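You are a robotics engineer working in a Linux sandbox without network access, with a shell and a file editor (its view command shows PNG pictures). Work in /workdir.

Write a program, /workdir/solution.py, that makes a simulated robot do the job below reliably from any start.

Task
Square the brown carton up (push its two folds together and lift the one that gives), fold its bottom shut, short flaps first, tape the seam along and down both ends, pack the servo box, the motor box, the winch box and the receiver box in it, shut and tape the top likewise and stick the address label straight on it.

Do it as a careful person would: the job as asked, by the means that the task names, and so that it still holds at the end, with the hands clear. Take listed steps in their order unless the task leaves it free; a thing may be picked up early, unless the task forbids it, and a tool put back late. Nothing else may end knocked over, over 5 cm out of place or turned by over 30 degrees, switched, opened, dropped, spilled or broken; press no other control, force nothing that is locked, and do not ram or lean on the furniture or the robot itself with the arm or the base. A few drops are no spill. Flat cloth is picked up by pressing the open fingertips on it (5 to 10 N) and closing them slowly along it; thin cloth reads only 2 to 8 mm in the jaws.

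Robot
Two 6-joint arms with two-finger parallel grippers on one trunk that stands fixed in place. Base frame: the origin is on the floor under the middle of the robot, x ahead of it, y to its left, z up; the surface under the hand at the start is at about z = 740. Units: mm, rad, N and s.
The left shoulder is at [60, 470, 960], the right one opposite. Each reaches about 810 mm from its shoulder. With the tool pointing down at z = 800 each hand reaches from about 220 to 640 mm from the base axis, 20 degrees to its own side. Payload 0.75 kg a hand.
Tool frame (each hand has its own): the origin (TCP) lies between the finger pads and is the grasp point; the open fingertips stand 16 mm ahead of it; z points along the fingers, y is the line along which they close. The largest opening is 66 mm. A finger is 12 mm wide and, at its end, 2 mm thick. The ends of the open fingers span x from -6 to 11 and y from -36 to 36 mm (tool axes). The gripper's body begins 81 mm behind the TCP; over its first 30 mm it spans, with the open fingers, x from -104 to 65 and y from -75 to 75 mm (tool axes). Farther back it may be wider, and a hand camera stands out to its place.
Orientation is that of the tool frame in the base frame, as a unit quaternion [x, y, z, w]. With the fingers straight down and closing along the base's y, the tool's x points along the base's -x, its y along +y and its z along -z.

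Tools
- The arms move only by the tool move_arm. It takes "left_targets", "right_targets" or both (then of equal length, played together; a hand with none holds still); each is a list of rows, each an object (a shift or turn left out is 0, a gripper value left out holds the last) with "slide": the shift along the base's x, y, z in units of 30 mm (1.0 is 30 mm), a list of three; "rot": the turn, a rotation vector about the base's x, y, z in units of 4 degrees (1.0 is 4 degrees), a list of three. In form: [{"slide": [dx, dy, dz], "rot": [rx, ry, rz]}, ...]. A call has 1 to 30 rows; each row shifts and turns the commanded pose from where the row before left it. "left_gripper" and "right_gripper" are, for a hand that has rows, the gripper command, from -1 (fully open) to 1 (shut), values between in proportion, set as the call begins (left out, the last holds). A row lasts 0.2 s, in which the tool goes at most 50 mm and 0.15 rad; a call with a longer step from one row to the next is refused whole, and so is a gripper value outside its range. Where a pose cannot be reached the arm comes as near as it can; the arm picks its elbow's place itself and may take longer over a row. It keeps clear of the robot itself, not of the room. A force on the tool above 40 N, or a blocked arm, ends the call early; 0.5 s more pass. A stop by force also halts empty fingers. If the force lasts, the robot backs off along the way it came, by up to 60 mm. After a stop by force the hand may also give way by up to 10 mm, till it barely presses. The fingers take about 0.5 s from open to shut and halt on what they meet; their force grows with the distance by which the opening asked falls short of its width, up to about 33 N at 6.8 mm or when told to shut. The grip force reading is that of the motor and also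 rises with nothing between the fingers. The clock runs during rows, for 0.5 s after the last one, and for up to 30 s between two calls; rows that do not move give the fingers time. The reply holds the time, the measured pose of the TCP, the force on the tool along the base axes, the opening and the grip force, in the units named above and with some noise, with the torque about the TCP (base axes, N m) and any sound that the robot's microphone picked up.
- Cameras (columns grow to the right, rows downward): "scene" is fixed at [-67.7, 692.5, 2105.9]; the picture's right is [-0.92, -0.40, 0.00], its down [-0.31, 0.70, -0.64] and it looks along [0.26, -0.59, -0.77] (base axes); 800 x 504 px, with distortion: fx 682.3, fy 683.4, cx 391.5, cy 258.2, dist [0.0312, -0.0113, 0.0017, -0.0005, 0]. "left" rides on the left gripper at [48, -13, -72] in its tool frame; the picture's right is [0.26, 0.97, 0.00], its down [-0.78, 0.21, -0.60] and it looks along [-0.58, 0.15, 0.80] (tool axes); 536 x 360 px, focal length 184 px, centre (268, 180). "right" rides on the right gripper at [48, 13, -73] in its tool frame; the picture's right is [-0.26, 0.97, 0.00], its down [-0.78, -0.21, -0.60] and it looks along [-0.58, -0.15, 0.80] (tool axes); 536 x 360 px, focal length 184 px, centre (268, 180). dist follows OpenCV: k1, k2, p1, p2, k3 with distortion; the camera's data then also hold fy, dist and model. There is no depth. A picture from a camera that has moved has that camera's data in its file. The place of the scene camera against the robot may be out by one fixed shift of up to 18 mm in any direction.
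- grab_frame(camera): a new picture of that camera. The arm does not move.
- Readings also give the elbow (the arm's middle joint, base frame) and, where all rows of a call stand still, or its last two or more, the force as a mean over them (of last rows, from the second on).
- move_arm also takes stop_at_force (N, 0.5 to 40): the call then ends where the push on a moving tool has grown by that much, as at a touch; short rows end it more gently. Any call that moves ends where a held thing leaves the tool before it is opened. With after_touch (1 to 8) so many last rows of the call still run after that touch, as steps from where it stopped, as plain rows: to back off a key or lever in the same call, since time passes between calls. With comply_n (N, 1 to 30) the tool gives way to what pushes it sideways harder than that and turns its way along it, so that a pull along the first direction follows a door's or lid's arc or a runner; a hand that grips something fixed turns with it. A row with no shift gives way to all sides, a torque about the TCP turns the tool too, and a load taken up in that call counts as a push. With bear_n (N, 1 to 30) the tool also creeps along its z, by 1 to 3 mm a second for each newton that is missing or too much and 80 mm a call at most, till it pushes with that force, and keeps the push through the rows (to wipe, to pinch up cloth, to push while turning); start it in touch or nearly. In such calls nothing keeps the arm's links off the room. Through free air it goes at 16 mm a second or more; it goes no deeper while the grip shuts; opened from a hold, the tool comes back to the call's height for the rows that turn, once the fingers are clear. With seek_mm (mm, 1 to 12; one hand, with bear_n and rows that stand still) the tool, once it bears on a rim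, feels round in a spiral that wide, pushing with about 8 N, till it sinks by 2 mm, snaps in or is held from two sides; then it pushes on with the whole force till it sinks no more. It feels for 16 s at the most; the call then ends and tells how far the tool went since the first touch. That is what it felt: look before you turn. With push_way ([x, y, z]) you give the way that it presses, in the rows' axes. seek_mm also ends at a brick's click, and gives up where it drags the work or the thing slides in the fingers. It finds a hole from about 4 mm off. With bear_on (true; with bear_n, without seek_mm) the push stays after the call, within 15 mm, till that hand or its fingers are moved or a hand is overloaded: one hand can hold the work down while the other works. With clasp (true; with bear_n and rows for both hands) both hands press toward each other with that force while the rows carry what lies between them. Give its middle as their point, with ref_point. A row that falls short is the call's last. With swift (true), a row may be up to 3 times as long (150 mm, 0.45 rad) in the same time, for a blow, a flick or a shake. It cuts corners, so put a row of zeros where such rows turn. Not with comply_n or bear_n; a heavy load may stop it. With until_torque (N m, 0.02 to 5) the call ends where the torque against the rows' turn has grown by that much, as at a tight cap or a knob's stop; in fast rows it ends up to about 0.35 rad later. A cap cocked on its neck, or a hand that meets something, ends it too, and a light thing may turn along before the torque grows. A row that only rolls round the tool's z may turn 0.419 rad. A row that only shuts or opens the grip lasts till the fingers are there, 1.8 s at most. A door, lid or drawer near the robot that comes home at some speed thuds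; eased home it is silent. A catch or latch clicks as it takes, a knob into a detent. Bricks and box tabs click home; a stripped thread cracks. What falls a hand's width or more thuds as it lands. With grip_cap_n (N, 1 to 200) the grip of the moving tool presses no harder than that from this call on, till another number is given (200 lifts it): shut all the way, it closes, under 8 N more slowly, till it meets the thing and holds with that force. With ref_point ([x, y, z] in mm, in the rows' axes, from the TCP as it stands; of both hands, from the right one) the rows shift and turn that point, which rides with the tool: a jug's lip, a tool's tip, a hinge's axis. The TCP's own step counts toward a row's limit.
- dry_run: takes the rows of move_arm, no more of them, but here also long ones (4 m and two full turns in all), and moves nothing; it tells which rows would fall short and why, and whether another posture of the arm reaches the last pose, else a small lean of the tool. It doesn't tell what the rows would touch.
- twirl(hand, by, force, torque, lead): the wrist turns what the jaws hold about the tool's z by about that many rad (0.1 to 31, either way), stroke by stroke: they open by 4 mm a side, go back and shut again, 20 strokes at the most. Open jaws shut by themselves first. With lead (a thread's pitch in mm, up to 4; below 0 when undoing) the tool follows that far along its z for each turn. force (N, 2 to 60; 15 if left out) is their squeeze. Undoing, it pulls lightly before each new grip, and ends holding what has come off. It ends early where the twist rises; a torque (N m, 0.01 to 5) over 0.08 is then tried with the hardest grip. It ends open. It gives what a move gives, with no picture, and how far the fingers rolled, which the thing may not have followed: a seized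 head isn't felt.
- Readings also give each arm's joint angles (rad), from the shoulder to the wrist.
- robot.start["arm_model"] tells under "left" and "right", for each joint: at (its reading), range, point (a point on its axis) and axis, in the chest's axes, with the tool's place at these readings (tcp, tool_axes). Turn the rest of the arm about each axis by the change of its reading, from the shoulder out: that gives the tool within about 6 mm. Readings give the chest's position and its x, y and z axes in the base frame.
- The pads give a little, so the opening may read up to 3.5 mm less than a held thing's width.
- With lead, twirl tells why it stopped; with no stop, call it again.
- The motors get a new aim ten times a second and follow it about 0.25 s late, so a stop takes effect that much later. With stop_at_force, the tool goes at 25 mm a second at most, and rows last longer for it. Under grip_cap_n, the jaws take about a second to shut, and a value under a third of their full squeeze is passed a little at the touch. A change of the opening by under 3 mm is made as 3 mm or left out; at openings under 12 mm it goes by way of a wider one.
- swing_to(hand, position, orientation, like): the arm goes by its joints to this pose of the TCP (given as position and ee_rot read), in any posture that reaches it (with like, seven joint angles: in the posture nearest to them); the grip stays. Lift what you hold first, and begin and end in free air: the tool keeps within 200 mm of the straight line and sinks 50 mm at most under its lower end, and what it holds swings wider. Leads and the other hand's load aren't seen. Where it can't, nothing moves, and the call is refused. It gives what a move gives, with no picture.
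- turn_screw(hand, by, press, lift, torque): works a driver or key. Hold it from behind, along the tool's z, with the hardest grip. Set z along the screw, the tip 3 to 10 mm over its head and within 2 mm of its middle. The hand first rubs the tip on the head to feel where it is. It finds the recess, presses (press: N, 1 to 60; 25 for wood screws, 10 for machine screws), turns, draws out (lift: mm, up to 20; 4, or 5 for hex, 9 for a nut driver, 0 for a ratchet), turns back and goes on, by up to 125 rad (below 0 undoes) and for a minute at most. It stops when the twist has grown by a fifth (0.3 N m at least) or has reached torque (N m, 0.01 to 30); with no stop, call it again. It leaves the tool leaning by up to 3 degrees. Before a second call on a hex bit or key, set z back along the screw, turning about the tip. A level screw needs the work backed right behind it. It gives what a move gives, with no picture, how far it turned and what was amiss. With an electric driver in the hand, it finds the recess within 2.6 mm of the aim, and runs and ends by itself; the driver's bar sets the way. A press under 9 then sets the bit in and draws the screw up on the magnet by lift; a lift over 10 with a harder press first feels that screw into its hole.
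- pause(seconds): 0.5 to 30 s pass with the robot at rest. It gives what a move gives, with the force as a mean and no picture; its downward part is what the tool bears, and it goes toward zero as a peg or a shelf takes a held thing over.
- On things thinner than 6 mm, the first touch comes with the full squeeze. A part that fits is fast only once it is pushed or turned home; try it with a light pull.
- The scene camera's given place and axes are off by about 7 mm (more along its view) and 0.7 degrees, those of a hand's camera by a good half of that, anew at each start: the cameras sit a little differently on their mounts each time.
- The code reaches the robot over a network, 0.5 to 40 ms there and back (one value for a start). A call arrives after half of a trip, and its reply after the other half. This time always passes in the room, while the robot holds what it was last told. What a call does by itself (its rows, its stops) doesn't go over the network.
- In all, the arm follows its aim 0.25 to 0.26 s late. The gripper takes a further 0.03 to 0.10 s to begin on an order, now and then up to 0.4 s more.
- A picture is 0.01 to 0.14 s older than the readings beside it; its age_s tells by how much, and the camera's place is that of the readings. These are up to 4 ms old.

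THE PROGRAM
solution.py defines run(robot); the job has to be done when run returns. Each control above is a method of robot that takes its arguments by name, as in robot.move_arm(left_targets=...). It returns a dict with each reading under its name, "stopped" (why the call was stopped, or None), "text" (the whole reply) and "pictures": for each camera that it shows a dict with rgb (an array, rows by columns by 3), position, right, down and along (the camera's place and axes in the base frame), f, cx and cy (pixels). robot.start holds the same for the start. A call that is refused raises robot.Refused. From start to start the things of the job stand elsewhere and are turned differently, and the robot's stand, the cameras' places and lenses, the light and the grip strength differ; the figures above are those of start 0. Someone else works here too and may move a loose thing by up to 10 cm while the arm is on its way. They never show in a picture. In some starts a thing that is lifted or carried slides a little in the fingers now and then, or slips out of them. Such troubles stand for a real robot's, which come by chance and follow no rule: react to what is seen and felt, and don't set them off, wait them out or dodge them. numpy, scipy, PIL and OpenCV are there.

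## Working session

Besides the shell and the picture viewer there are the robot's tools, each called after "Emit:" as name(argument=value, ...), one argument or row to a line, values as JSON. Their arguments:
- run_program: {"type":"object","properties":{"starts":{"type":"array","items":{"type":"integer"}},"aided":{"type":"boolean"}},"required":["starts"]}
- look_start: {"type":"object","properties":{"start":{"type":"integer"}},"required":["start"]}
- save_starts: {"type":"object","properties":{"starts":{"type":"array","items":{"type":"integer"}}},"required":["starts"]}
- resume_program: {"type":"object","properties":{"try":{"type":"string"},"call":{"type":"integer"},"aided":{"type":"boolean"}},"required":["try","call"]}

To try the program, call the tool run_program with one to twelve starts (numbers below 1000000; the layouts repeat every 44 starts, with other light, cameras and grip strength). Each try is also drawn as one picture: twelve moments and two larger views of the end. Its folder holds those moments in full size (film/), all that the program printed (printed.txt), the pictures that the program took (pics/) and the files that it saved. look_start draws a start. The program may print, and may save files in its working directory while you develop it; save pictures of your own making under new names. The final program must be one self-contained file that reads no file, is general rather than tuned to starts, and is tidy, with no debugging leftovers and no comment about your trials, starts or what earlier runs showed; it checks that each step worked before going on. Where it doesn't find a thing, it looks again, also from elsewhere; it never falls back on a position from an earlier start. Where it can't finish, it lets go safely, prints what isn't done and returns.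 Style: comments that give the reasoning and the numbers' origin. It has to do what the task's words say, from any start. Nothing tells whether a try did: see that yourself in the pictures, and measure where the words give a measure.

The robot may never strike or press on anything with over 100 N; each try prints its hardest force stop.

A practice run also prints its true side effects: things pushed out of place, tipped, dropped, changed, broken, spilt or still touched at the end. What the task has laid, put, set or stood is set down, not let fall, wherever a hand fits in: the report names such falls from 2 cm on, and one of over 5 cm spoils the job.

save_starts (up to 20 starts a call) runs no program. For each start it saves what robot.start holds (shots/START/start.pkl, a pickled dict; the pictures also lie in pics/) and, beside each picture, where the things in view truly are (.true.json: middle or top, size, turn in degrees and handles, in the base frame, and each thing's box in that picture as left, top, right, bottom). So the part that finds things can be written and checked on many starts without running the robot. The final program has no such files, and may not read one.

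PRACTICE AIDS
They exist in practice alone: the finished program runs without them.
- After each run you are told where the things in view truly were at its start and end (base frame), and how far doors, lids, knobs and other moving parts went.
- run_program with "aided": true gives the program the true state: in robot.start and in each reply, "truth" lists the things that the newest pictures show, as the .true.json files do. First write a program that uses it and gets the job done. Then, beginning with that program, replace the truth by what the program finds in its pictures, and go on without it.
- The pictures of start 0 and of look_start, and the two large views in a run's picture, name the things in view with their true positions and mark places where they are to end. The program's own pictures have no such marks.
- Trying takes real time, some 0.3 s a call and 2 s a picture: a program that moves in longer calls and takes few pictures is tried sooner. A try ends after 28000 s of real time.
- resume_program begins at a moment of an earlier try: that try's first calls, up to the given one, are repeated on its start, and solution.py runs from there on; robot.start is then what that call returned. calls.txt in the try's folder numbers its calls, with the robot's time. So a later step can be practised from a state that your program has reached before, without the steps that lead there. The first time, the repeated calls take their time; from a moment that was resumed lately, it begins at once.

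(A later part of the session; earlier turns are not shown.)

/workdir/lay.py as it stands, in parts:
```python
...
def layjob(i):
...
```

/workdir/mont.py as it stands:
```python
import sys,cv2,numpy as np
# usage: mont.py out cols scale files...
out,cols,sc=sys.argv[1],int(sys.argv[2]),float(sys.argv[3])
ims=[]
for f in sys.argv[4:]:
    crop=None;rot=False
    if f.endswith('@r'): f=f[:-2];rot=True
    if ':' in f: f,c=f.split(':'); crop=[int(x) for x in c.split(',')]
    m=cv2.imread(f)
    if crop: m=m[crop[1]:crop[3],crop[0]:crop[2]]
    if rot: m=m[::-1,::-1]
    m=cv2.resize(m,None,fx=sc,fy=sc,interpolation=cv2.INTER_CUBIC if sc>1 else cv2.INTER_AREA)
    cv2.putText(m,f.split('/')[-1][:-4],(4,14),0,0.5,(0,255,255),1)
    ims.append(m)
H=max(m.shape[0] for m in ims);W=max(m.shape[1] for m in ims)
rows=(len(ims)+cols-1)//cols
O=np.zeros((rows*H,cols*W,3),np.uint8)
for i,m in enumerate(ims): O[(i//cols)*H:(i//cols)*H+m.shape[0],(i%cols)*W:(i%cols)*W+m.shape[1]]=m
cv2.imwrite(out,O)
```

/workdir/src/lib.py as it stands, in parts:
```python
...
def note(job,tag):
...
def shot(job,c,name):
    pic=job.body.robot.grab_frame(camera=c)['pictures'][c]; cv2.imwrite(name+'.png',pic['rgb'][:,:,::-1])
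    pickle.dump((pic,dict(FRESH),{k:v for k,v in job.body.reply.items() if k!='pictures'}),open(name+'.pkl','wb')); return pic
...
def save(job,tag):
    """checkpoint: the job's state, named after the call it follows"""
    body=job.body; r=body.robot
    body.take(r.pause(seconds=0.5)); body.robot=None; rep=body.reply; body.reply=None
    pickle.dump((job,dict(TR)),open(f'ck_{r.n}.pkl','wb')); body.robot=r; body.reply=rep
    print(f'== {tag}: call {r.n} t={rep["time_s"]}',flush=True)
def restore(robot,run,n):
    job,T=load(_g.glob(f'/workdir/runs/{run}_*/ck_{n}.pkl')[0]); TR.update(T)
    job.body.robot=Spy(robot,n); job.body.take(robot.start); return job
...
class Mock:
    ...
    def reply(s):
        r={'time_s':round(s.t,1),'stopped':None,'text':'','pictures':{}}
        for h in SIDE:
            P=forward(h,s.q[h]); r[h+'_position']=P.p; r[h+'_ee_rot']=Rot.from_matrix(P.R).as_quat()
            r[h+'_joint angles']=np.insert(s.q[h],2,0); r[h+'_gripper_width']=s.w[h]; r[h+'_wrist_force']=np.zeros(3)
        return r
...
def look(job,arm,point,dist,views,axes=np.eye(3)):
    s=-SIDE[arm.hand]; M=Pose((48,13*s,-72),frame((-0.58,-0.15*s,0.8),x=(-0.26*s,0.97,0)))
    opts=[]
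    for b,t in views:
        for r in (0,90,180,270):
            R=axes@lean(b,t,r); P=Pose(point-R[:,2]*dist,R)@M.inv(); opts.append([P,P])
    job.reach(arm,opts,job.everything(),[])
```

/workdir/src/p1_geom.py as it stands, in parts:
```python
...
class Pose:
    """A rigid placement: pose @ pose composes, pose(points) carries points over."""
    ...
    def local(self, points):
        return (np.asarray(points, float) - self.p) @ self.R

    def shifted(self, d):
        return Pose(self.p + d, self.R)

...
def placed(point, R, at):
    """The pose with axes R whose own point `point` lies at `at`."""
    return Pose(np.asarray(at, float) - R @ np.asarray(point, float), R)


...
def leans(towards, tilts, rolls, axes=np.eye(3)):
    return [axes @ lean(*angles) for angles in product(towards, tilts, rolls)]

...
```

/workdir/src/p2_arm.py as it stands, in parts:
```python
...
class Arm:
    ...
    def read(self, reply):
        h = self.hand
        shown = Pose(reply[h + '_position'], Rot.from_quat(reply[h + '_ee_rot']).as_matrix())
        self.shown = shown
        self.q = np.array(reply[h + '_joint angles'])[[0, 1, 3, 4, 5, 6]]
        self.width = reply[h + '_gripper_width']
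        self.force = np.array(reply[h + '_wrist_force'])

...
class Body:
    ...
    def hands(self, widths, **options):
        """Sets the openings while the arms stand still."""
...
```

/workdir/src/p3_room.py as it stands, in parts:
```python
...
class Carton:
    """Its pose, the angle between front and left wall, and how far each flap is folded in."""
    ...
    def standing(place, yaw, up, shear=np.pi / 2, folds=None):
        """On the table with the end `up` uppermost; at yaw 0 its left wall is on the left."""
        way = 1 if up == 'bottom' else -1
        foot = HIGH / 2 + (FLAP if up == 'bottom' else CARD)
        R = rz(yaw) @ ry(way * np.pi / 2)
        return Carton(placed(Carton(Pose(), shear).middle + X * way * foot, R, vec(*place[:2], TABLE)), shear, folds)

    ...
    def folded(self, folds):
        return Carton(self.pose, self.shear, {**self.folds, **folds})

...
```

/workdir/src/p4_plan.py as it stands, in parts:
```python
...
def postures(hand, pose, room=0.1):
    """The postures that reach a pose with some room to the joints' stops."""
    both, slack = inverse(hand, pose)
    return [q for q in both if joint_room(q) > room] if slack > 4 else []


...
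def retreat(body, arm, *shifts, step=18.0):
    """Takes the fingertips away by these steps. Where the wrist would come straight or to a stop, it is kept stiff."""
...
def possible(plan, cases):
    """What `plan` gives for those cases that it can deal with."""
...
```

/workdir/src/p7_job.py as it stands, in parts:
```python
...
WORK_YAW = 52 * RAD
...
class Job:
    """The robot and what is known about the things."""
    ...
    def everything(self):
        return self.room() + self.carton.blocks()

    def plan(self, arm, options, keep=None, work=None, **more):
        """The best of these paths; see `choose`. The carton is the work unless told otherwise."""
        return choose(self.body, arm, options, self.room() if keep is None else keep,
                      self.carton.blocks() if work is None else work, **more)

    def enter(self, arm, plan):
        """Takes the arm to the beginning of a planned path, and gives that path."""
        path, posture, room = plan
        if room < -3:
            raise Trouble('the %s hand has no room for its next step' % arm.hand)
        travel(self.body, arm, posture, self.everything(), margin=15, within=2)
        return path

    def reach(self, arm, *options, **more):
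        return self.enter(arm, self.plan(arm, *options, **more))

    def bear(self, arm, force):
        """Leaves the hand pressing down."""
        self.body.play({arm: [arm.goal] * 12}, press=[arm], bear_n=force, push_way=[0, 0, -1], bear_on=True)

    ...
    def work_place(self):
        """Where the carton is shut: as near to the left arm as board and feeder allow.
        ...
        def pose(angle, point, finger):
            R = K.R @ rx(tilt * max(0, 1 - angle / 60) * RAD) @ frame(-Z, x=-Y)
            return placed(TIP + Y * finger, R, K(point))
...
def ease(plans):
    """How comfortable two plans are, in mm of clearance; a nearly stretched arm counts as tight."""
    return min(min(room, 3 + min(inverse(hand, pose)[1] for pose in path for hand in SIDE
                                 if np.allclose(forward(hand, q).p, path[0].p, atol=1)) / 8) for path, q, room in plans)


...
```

View /workdir/v/m3.png

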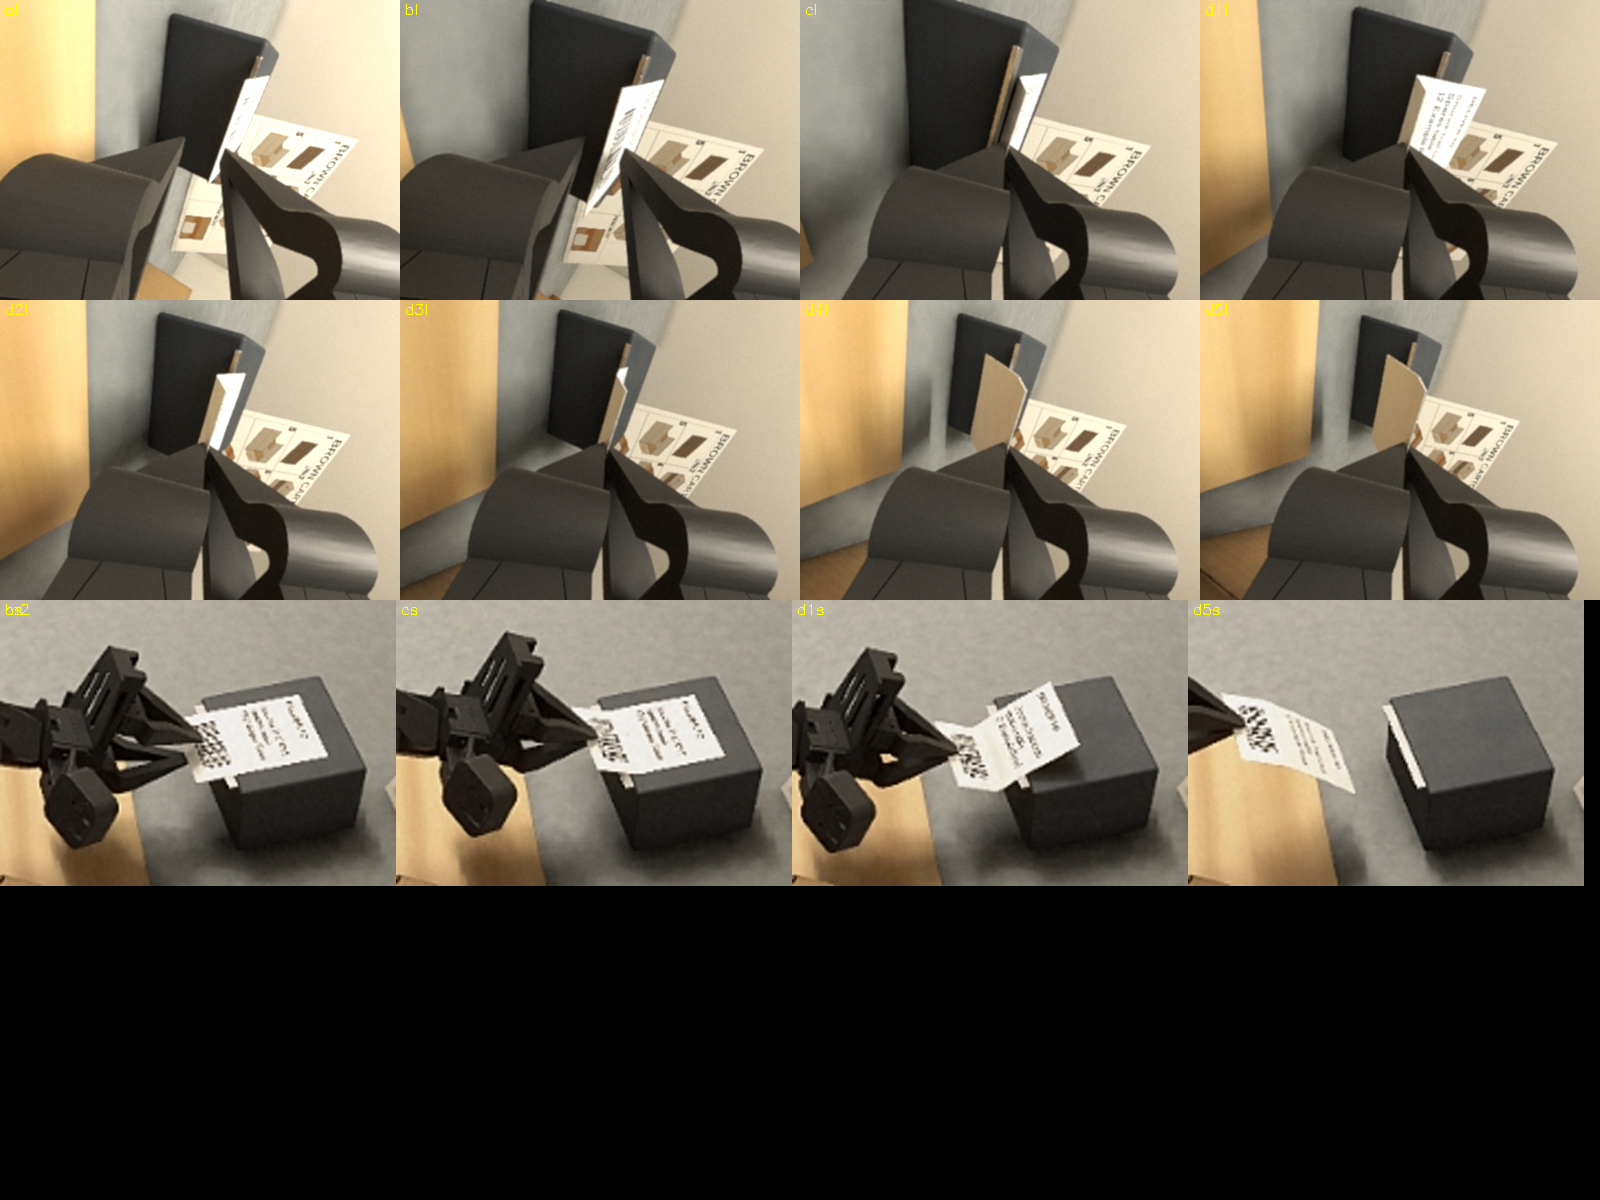

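```bash
cd /workdir
cat >> src/p7_job.py <<'E'


LABEL = vec(114, 76)
BITE = 14.0      # how far the fingertips reach over the label's end


def label_hand(grip, near, slope):
    """The tool's pose when the label's near third, which is stiff in the jaws, slopes down from the frame `near`."""
    return near @ Pose(R=ry(slope * RAD)) @ Pose((BITE, 0, 0)) @ grip


def laying(job, grip):
    """The way down on to the middle of the left flap. The far end lands first and then stays where it is."""
    K = job.carton.rim @ Pose((0, WIDE / 4, CARD))
    third, slope, poses = LABEL[0] / 3, 32, []
    for droop, above in ((46, 25), (46, 0), (30, 0), (15, 0), (0, 0)):
        c, s = 2 * np.cos(droop * RAD) + np.cos(slope * RAD), 2 * np.sin(droop * RAD) + np.sin(slope * RAD)
        poses.append(label_hand(grip, K @ Pose((LABEL[0] / 2 - third * c, 0, third * s + above)), slope))
    return poses


def take_label(job):
    """Pinches the end that stands out of the feeder, and draws the label off."""
    body, left = job.body, job.left
    near = job.label @ Pose((-LABEL[0] / 2, 0, 0))

    def plans(grip):
        low, shut = (label_hand(grip, near @ Pose((x, 0, z)), 25) for x, z in ((1, 6), (3, 16)))
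        take = [low.shifted(-near.R[:, 0] * 40), low, shut, shut.shifted(near.R @ vec(-100, 0, 70))]
        return job.plan(left, [take], job.everything(), []), job.plan(left, [laying(job, grip)]), grip

    grips = [placed(TIP, R, (0, 0, 0)) for R in leans((0, -15, -30), [90], (90, 270))]
    take, _, grip = max(possible(plans, grips), key=lambda found: ease(found[:2]))
    body.hands({left: 22})
    path = job.enter(left, take)
    body.go(left, path[1], step=6, within=1.5)
    body.go(left, path[2], step=3, grips={left: 0}, rest=3)
    left.load = np.column_stack([grip.local([(x, y, -x / 4) for x in (20, 70) for y in (-20, 20)]), [28] * 4])
    body.go(left, path[3], step=6)
    return grip


def stick_label(job, grip):
    """The right fingertips stick the label's far end down, the left hand lets go, and the rest is pressed on."""
    body, left, right = job.body, job.left, job.right
    K = job.carton.rim @ Pose((0, WIDE / 4, CARD))
    path = job.reach(left, [laying(job, grip)])
    job.note('above')
    body.go(left, path[1], step=5, within=1.5)
    job.note('edge')
    body.go(left, *path[2:], step=4, within=1.5)
    job.note('laid')
    left.load = None
    body.hands({right: 0})
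    press = job.reach(right, [[placed(TIP, R, K([38, 0, z])) for z in (35, 5)]
                              for R in leans((40, 70, 100), (0, 15, 30), (0, 90, 180, 270))])
    body.go(right, press[1], step=8, within=2)
    job.bear(right, 8)
    job.note('pressed')
    body.go(left, path[-1].shifted(Z * 5), step=2, grips={left: 13}, rest=3)
    job.note('opened')
    body.go(left, path[-1].shifted(K.R @ vec(-30, 0, 9)), step=4)
    job.note('out')
    retreat(body, left, K.R @ vec(-30, 0, 60), vec(0, 120, 60))
    for x in (-38, -76):
        spot = press[1].shifted(K.R[:, 0] * x)
        right.lag = np.zeros(6)
        body.go(right, right.pose.shifted(Z * 30), spot.shifted(Z * 25), spot, step=8, within=2)
        job.bear(right, 8)
        job.note('pressed')
    retreat(body, right, Z * 120)
E
cat > k11.py <<'E'
from lay import *
for i in [int(a) for a in sys.argv[1:]]:
    job,T=layjob(i); print('#',i,job.work_place()); job.goods={}
    job.carton=Carton.standing(job.work_place(),WORK_YAW+np.pi*0,'top').folded({(w,e):np.pi/2 for w in WALLS for e in ('top','bottom')})
    for h,p in (('left',(330,300,1080)),('right',(380,-400,1050))):
        job.body.robot.q[h]=postures(h,Pose(p,DOWN))[0]
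    job.body.take(job.body.robot.reply())
    try: stick_label(job,take_label(job))
    except Trouble as e: print('TROUBLE',e)
E
cat > short.sh <<'E'
sed 's/ *\(.\)[a-z]* room \(-*[0-9]*\) (.*) slack \([0-9]*\) q5.*/\1\2\/\3/' | tr '\n' ' ' | sed 's/ #/\n#/g'; echo
E
python k11.py 0 1 2 3 5 6 7 13 17 19 2>&1 | sh short.sh
cat > solution.py <<'E'
import sys; sys.path.insert(0,'/workdir/src'); from lib import *
Job.see_carton=true_carton
def nt(job,tag):
    L,R=job.body.arms; K=job.carton.rim; n=job.body.robot.n
    shot(job,'scene','%d%s'%(n,tag)); t=FRESH.get('address label')
    print(n,tag,I(K.local(L.pose(TIP))),I(K.local(R.pose(TIP))),round(L.width,1),t and (I(K.local(t['centre'])),round(t['yaw']+90-K.yaw/RAD),t['tilt'],t['foot_top_z']))
Job.note=nt
def run(robot):
    job=restore(robot,'086',734); b=job.body; L,R=b.arms
    try:
        g=take_label(job); job.note('taken'); stick_label(job,g); job.note('end'); job.see_carton()
        look(job,R,job.carton.rim([0,42,0]),200,[(50,30),(70,30)]); shot(job,'right','fin'); save(job,'done')
    except Trouble as e: print('TROUBLE',e)
E
```

```text
# 0 [ 344. -276.] l15/155 l-11/28 TROUBLE the left hand has no room for its next step
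# 1 [ 336. -160.] l15/158 l-11/102 TROUBLE the left hand has no room for its next step
# 2 [ 395. -160.] l15/164 l-11/100 TROUBLE the left hand has no room for its next step
# 3 [ 340. -140.] l15/253 l-11/118 TROUBLE the left hand has no room for its next step
# 5 [ 345. -213.] l15/190 l-11/84 TROUBLE the left hand has no room for its next step
# 6 [ 432. -140.] l15/210 l-11/96 TROUBLE the left hand has no room for its next step
# 7 [ 436. -165.] l15/150 l-11/74 TROUBLE the left hand has no room for its next step
# 13 [ 442. -140.] l15/171 l-11/92 TROUBLE the left hand has no room for its next step
# 17 [ 439. -211.] l15/123 l-11/36 TROUBLE the left hand has no room for its next step
# 19 [ 445. -213.] l15/123 l-11/31 TROUBLE the left hand has no room for its next step 
```

```bash
cd /workdir; python - <<'E'
s=open('/workdir/src/p7_job.py').read()
s=s.replace("left.load = np.column_stack([grip.local([(x, y, -x / 4) for x in (20, 70) for y in (-20, 20)]), [28] * 4])",
"left.load = np.column_stack([grip.local([(x, y, -x / 4) for x in (5, 45, 85) for y in (-30, 0, 30)]), [11] * 9])")
open('/workdir/src/p7_job.py','w').write(s)
E
python k11.py 0 1 2 3 5 6 7 13 17 19 2>&1 | sh short.sh
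```

```text
# 0 [ 344. -276.] l15/155 l15/28 r15/184
# 1 [ 336. -160.] l15/158 l15/102 r15/152
# 2 [ 395. -160.] l15/164 l15/100 r15/174
# 3 [ 340. -140.] l15/253 l15/118 r15/165
# 5 [ 345. -213.] l15/190 l15/84   MOCK: out of reach left [ 362.7 -115.5 1103.7] [1.1 0.4 1.4 0.9 0.  3.6] r15/173
# 6 [ 432. -140.] l15/210 l15/96 r15/151
# 7 [ 436. -165.] l15/150 l15/74 r15/163
# 13 [ 442. -140.] l15/171 l15/92 r15/144
# 17 [ 439. -211.] l15/123 l15/36   MOCK: out of reach left [ 507.5 -143.7  999.6] [ 0.9  0.9  0.9 -3.6  0.   1.9] r15/158
# 19 [ 445. -213.] l15/123 l15/31 r15/154 
```

Emit:
resume_program(
  try="086_start1",
  call=734,
  aided=true,
)

```text
start 1: the program ran to its end; ended at 1121 s after 68 calls; force stops 0; side effects: none; picture: runs/088_start1/film.png
truly, at the start (base frame, mm): brown carton middle [395.0, -148.0, 742.0], turned -90.0 degrees; servo box middle [289.0, 159.0, 765.0], turned -96.0 degrees; brown carton inside top [350.0, -148.0, 828.0], turned -90.0 degrees; motor box middle [279.0, 59.0, 769.0], turned -96.0 degrees; winch box middle [382.0, 149.0, 767.0], turned -96.0 degrees; receiver box middle [372.0, 50.0, 761.0], turned -96.0 degrees; address label middle [519.0, 82.0, 815.0], turned -90.0 degrees; goods board middle [331.0, 104.0, 744.0], turned -96.0 degrees; brown carton back wall middle [395.0, -318.0, 752.0], turned to 178.0 degrees (shut 90.0, open 0.0); brown carton back bottom flap middle [301.0, -318.0, 752.0], turned to 0.0 degrees (shut 90.0, open 0.0); brown carton left wall middle [395.0, -113.0, 749.0], turned to 2.0 degrees (shut 90.0, open 0.0); brown carton front bottom flap middle [301.0, -148.0, 742.0], turned to 0.0 degrees (shut 90.0, open 0.0); brown carton left bottom flap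 middle [305.0, -113.0, 749.0], turned to 0.0 degrees (shut 90.0, open 0.0); brown carton right wall middle [395.0, -353.0, 745.0], turned to 2.0 degrees (shut 90.0, open 0.0); brown carton right bottom flap middle [305.0, -353.0, 745.0], turned to -0.0 degrees (shut 90.0, open 0.0); brown carton back top flap middle [489.0, -318.0, 752.0], turned to 0.0 degrees (shut 90.0, open 0.0)
truly, at the end (base frame, mm): brown carton middle [387.0, -100.0, 792.0], turned -35.0 degrees; address label middle [358.0, -131.0, 845.0], turned -124.0 degrees; brown carton back top flap middle [309.0, -205.0, 843.0], turned to 89.9 degrees (shut 90.0, open 0.0); brown carton front top flap middle [363.0, -136.0, 843.0], turned to 90.3 degrees (shut 90.0, open 0.0); brown carton left top flap middle [270.0, -127.0, 839.0], turned to 90.0 degrees (shut 90.0, open 0.0); brown carton right top flap middle [401.0, -214.0, 839.0], turned to 90.0 degrees (shut 90.0, open 0.0); brown carton back wall middle [285.0, -240.0, 792.0], turned to 88.5 degrees (shut 90.0, open 0.0); brown carton left wall middle [235.0, -101.0, 792.0], turned to 91.5 degrees (shut 90.0, open 0.0); brown carton right wall middle [436.0, -240.0, 792.0], turned to 91.5 degrees (shut 90.0, open 0.0); goods board middle [327.0, 106.0, 744.0], turned -96.0 degrees; label feeder middle [545.0, 82.0, 777.0], turned -90.0 degrees; red tape gun middle [472.0, -514.0, 769.0], turned 4.0 degrees; leaflet middle [738.0, -154.0, 873.0], turned -91.0 degrees
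truly, parts that move: brown carton back wall turns from 90 (shut) to 0 (open) degrees: 178 at the start, 88.5 to 178 on the way, 88.5 at the end; brown carton back bottom flap turns from 90 (shut) to 0 (open) degrees: 0 at the start, 0 to 0 on the way, 0 at the end; brown carton left wall turns from 90 (shut) to 0 (open) degrees: 2 at the start, 2 to 91.5 on the way, 91.5 at the end; brown carton front bottom flap turns from 90 (shut) to 0 (open) degrees: 0 at the start, 0 to 0 on the way, 0 at the end; brown carton left bottom flap turns from 90 (shut) to 0 (open) degrees: 0 at the start, 0 to 0 on the way, 0 at the end; brown carton right wall turns from 90 (shut) to 0 (open) degrees: 2 at the start, 2 to 91.5 on the way, 91.5 at the end; brown carton right bottom flap turns from 90 (shut) to 0 (open) degrees: -0 at the start, -0 to -0 on the way, -0 at the end; brown carton back top flap turns from 90 (shut) to 0 (open) degrees: 0 at the start, 0 to 90.1 on the way, 89.9 at the end
   left room 10 (0, 65, -90) slack 158 q5 1.0
744 taken [-106,234,54] [292,-249,8] 0.0 ('[-80,254,24]', 34, 39, [833.0, 900.0])
   left room 15 (-34, 58, -90) slack 87 q5 -0.7
752 above [-16,42,98] [292,-249,9] 0.0 ('[13,43,63]', 0, 44, [868.0, 944.0])
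755 edge [-16,42,72] [292,-249,9] 0.0 ('[14,42,38]', 0, 43, [844.0, 918.0])
761 laid [-39,42,18] [293,-249,10] 0.4 ('[1,42,11]', 0, 0, [844.0, 864.0])
   right room 15 (70, 15, 180) slack 182 q5 0.9
772 pressed [-40,43,18] [42,51,1] 0.0 ('[1,43,11]', 0, 0, [844.0, 864.0])
774 opened [-42,43,16] [41,51,1] 12.9 ('[-2,44,8]', 0, 0, [844.0, 857.0])
776 out [-72,45,15] [41,51,1] 12.9 ('[-3,44,2]', 0, 0, [844.0, 845.0])
784 pressed [-168,143,142] [3,51,1] 12.9 ('[-2,46,2]', 0, 0, [844.0, 845.0])
791 pressed [-169,144,143] [-37,45,0] 12.9 ('[-3,47,2]', 0, 0, [844.0, 845.0])
793 end [-169,144,144] [-37,47,99] 12.9 ('[-3,47,2]', 0, 0, [844.0, 845.0])
  see C[336,-170,792] yaw 55 pitch -90 W92 ft=90 fb=90 lt=90 lb=90 bt=90 bb=90 rt=90 rb=90
   right room 15 (-128, 7, 167) slack 156 q5 1.4
== done: call 802 t=1121.5
```

```bash
cd /workdir
P=runs/088_start1; python mont.py v/m.png 3 1.3 $P/fin.png:60,0,480,300 $P/793end.png:260,180,680,480 start0/pics/000_scene.png:440,130,800,480; cp -r src old/src_allstages
```

```text
(no output)
```

View /workdir/v/m.png

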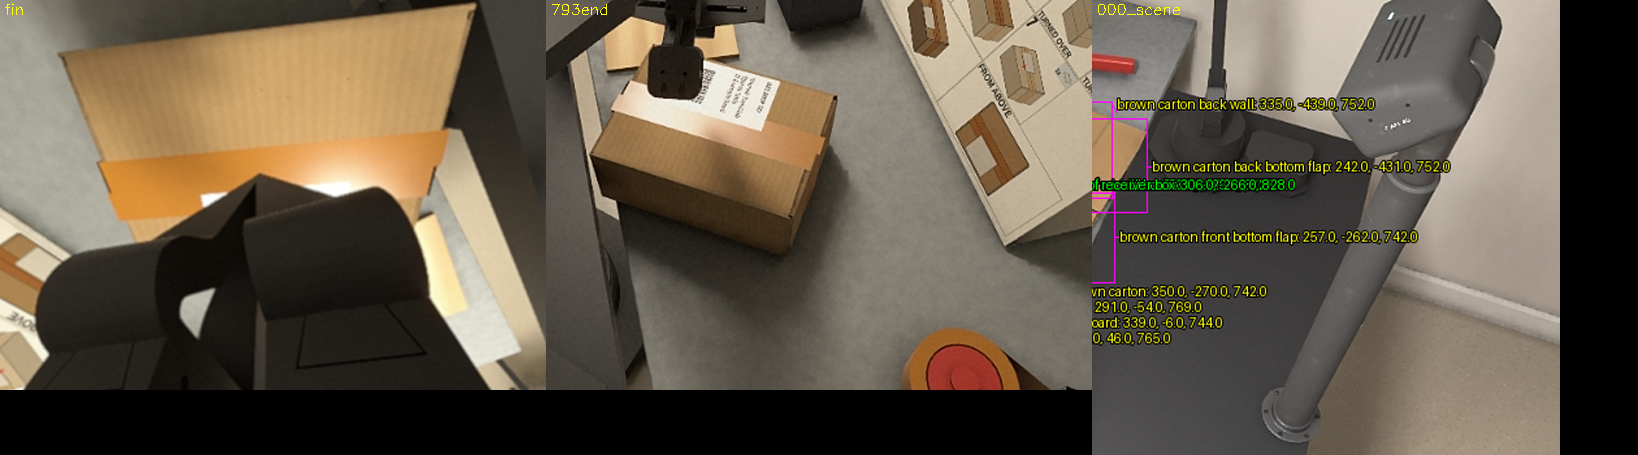

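```bash
cd /workdir; python mont.py v/m.png 4 0.5 $(for i in 0 1 2 3 4 5 6 7 8 9 10 11 12 13 14 15 16 17 18 19; do echo shots/$i/pics/000_scene.png; done); cat cal2.py | head -60; ls runs/006_start1 | head -50 | tr '\n' ' '
```

```text
import sys; sys.path.insert(0,'src')
from dev import *; from vis0 import load
from scipy.optimize import least_squares
def chain(h,q):
    m=-SIDE[h]; S=np.array([60,470*SIDE[h],960.]); ax=[];pt=[]
    R=rz(m*q[0]); ax+=[np.array([0,0,m]),R[:,1]]; pt+=[S,S]
    R=R@ry(q[1]); E=S+R@[60,0,300]; ax+=[R[:,1]]; pt+=[E]
    R=R@ry(q[2]); W=E+R@[0,0,300]; ax+=[m*R[:,2]]; pt+=[W]
    R=R@rz(m*q[3]); ax+=[R[:,1]]; pt+=[W]
    R=R@ry(q[4])@rz(m*q[5]); ax+=[m*R[:,2]]; pt+=[W]
    ms=[(.8,(S+E)/2,2),(.7,(E+W)/2,3),(.7,W+R@[-8,0,100],6)]
    tau=[sum(np.cross(c-pt[j],[0,0,-9.81*mm])@ax[j]/1000 for mm,c,k in ms if j<k) for j in range(6)]
    return np.array(ax),np.array(pt),np.array(tau),R
for run in sys.argv[1:]:
  for h in ['right','left']:
    A=[a for a in load(run+'/cal.pkl') if a['h']==h and a['n']>120 and a['med']<.5]
    X=[];Y=[]
    for a in A:
        q=np.array(a['r'][h+'_joint angles'])[[0,1,3,4,5,6]]; ax,pt,tau,R=chain(h,q)
        J=np.vstack([np.cross(ax,a['c0']-pt).T*np.pi/180,ax.T])
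        cam=np.zeros((6,6)); cam[:3,:3]=R; cam[3:,3:]=R
        X.append((J,cam,J*tau,J*np.tanh(tau/0.05)))
        Y.append(np.r_[a['c']-a['c0'],np.degrees(Rot.from_matrix(a['C']@a['C0'].T).as_rotvec())])
    Y=np.array(Y); w=np.array([1/1.5]*3+[1/.25]*3)
    for name,use,pri in [('off+cam',[0,1],[[2]*6,[3]*3+[.4]*3]),('+sag',[0,1,2],[[2]*6,[3]*3+[.4]*3,[1e-3,.5,.5,2,2,1e-3]]),('+play',[0,1,2,3],[[2]*6,[3]*3+[.4]*3,[1e-3,.5,.5,2,2,1e-3],[1e-3,1e-3,1e-3,1,1,1]])]:
        M=np.array([np.hstack([x[i] for i in use]) for x in X]); pr=np.concatenate(pri)
        Mw=(M*w[None,:,None]).reshape(-1,M.shape[2]); y=(Y*w).ravel(); W=np.ones(len(y))
        for _ in range(6):
            p=np.linalg.solve(Mw.T@(Mw*W[:,None])+np.diag(1/pr**2),Mw.T@(y*W)); W=1/(1+((y-Mw@p)/2)**2)
        res=Y-M@p
        np.set_printoptions(precision=2)
        print(run[-6:],h,len(A),name,'res',1.48*np.median(abs(res),0))
        if name!='off+cam': print('      ',*p.reshape(-1,6))
T0.pkl c_left_00.pkl c_left_00.png c_left_01.pkl c_left_01.png c_left_02.pkl c_left_02.png c_left_03.pkl c_left_03.png c_left_04.pkl c_left_04.png c_left_05.pkl c_left_05.png c_left_06.pkl c_left_06.png c_left_07.pkl c_left_07.png c_left_08.pkl c_left_08.png c_left_09.pkl c_left_09.png c_left_10.pkl c_left_10.png c_left_11.pkl c_left_11.png c_left_12.pkl c_left_12.png c_left_13.pkl c_left_13.png c_left_14.pkl c_left_14.png c_left_15.pkl c_left_15.png c_left_16.pkl c_left_16.png c_left_17.pkl c_left_17.png c_left_18.pkl c_left_18.png c_left_19.pkl c_left_19.png c_left_20.pkl c_left_20.png c_left_21.pkl c_left_21.png c_left_22.pkl c_left_22.png c_left_23.pkl c_left_23.png c_right_00.pkl 
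```

View /workdir/v/m.png

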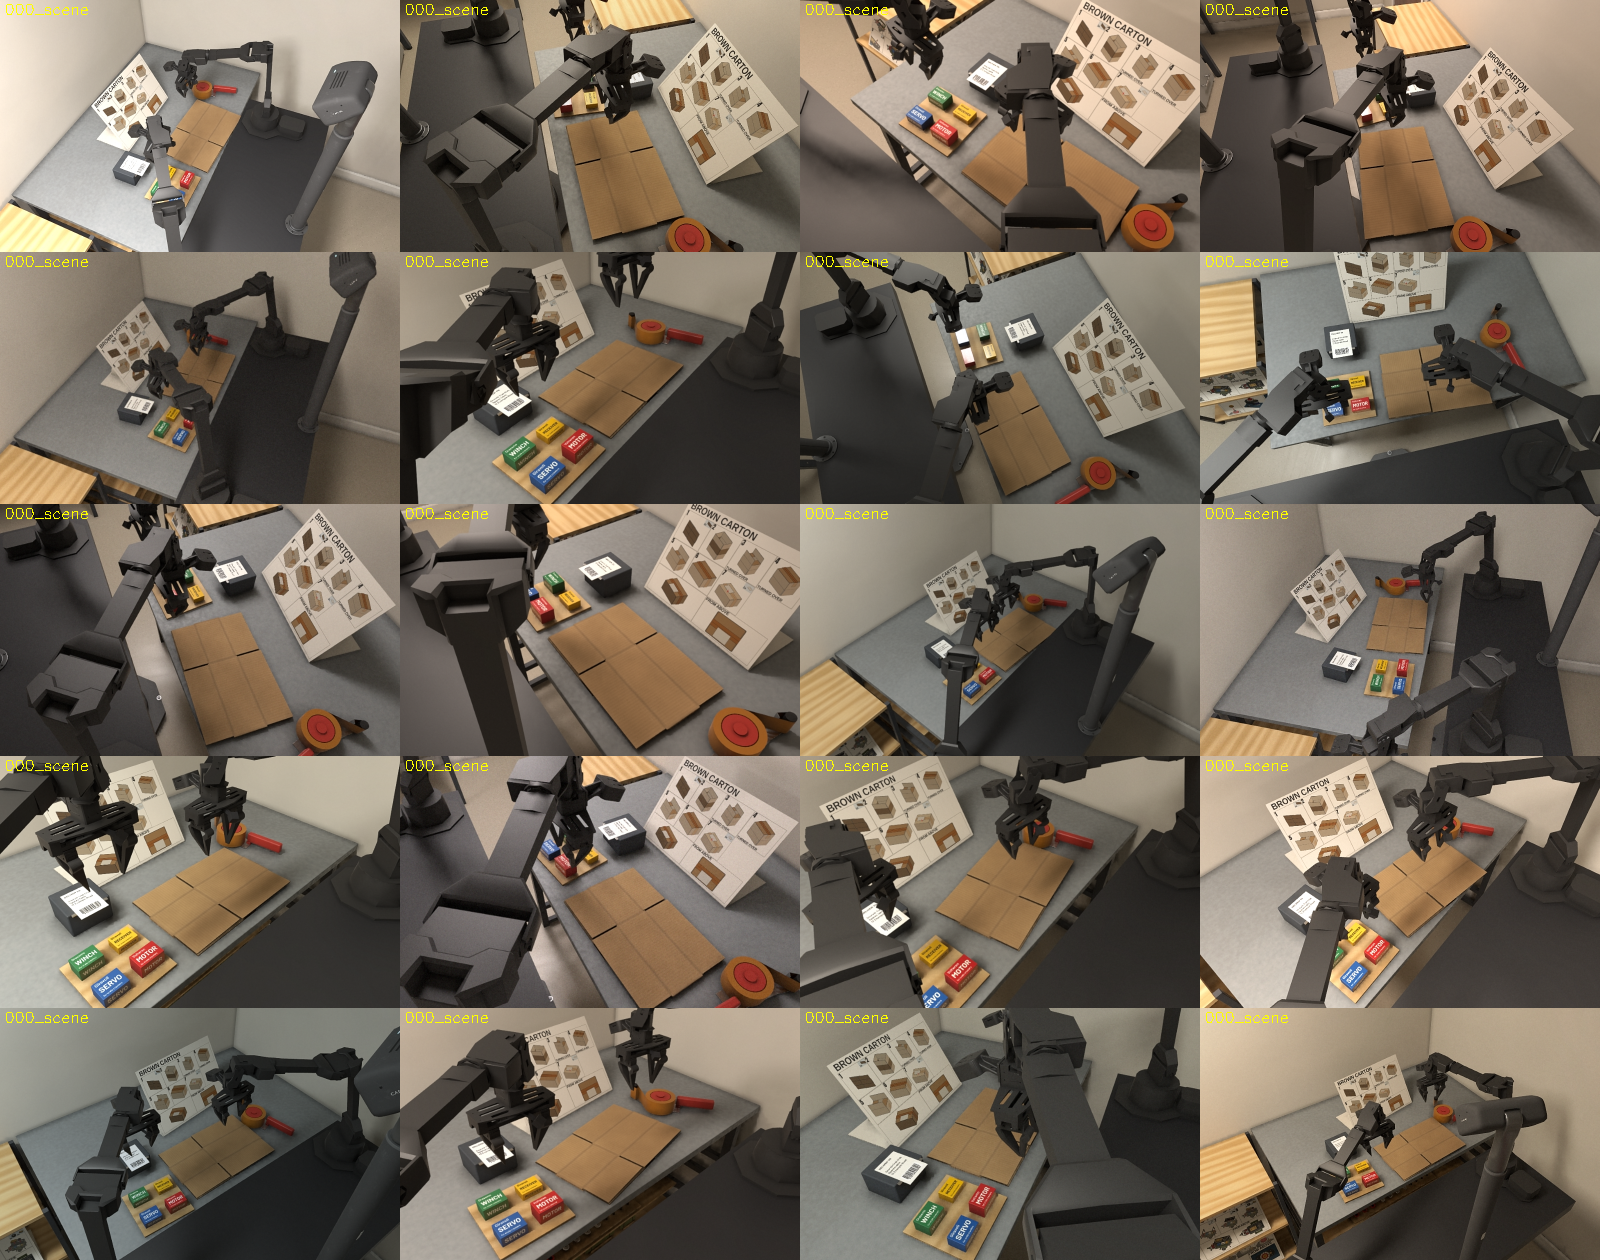

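```bash
cd /workdir; ls; wc -l src/*.py
```

```text
cal1.py
cal2.py
k1.py
k10.py
k11.py
k2.py
k3.py
k4.py
k5.py
k6.py
k7.py
k8.py
k9.py
lay.py
mont.py
old
pics
runs
short.sh
shots
solution.py
src
start0
v
zoom.py
  163 src/lib.py
  166 src/p1_geom.py
  151 src/p2_arm.py
  136 src/p3_room.py
  212 src/p4_plan.py
  750 src/p7_job.py
   19 src/vis0.py
 1597 total
```

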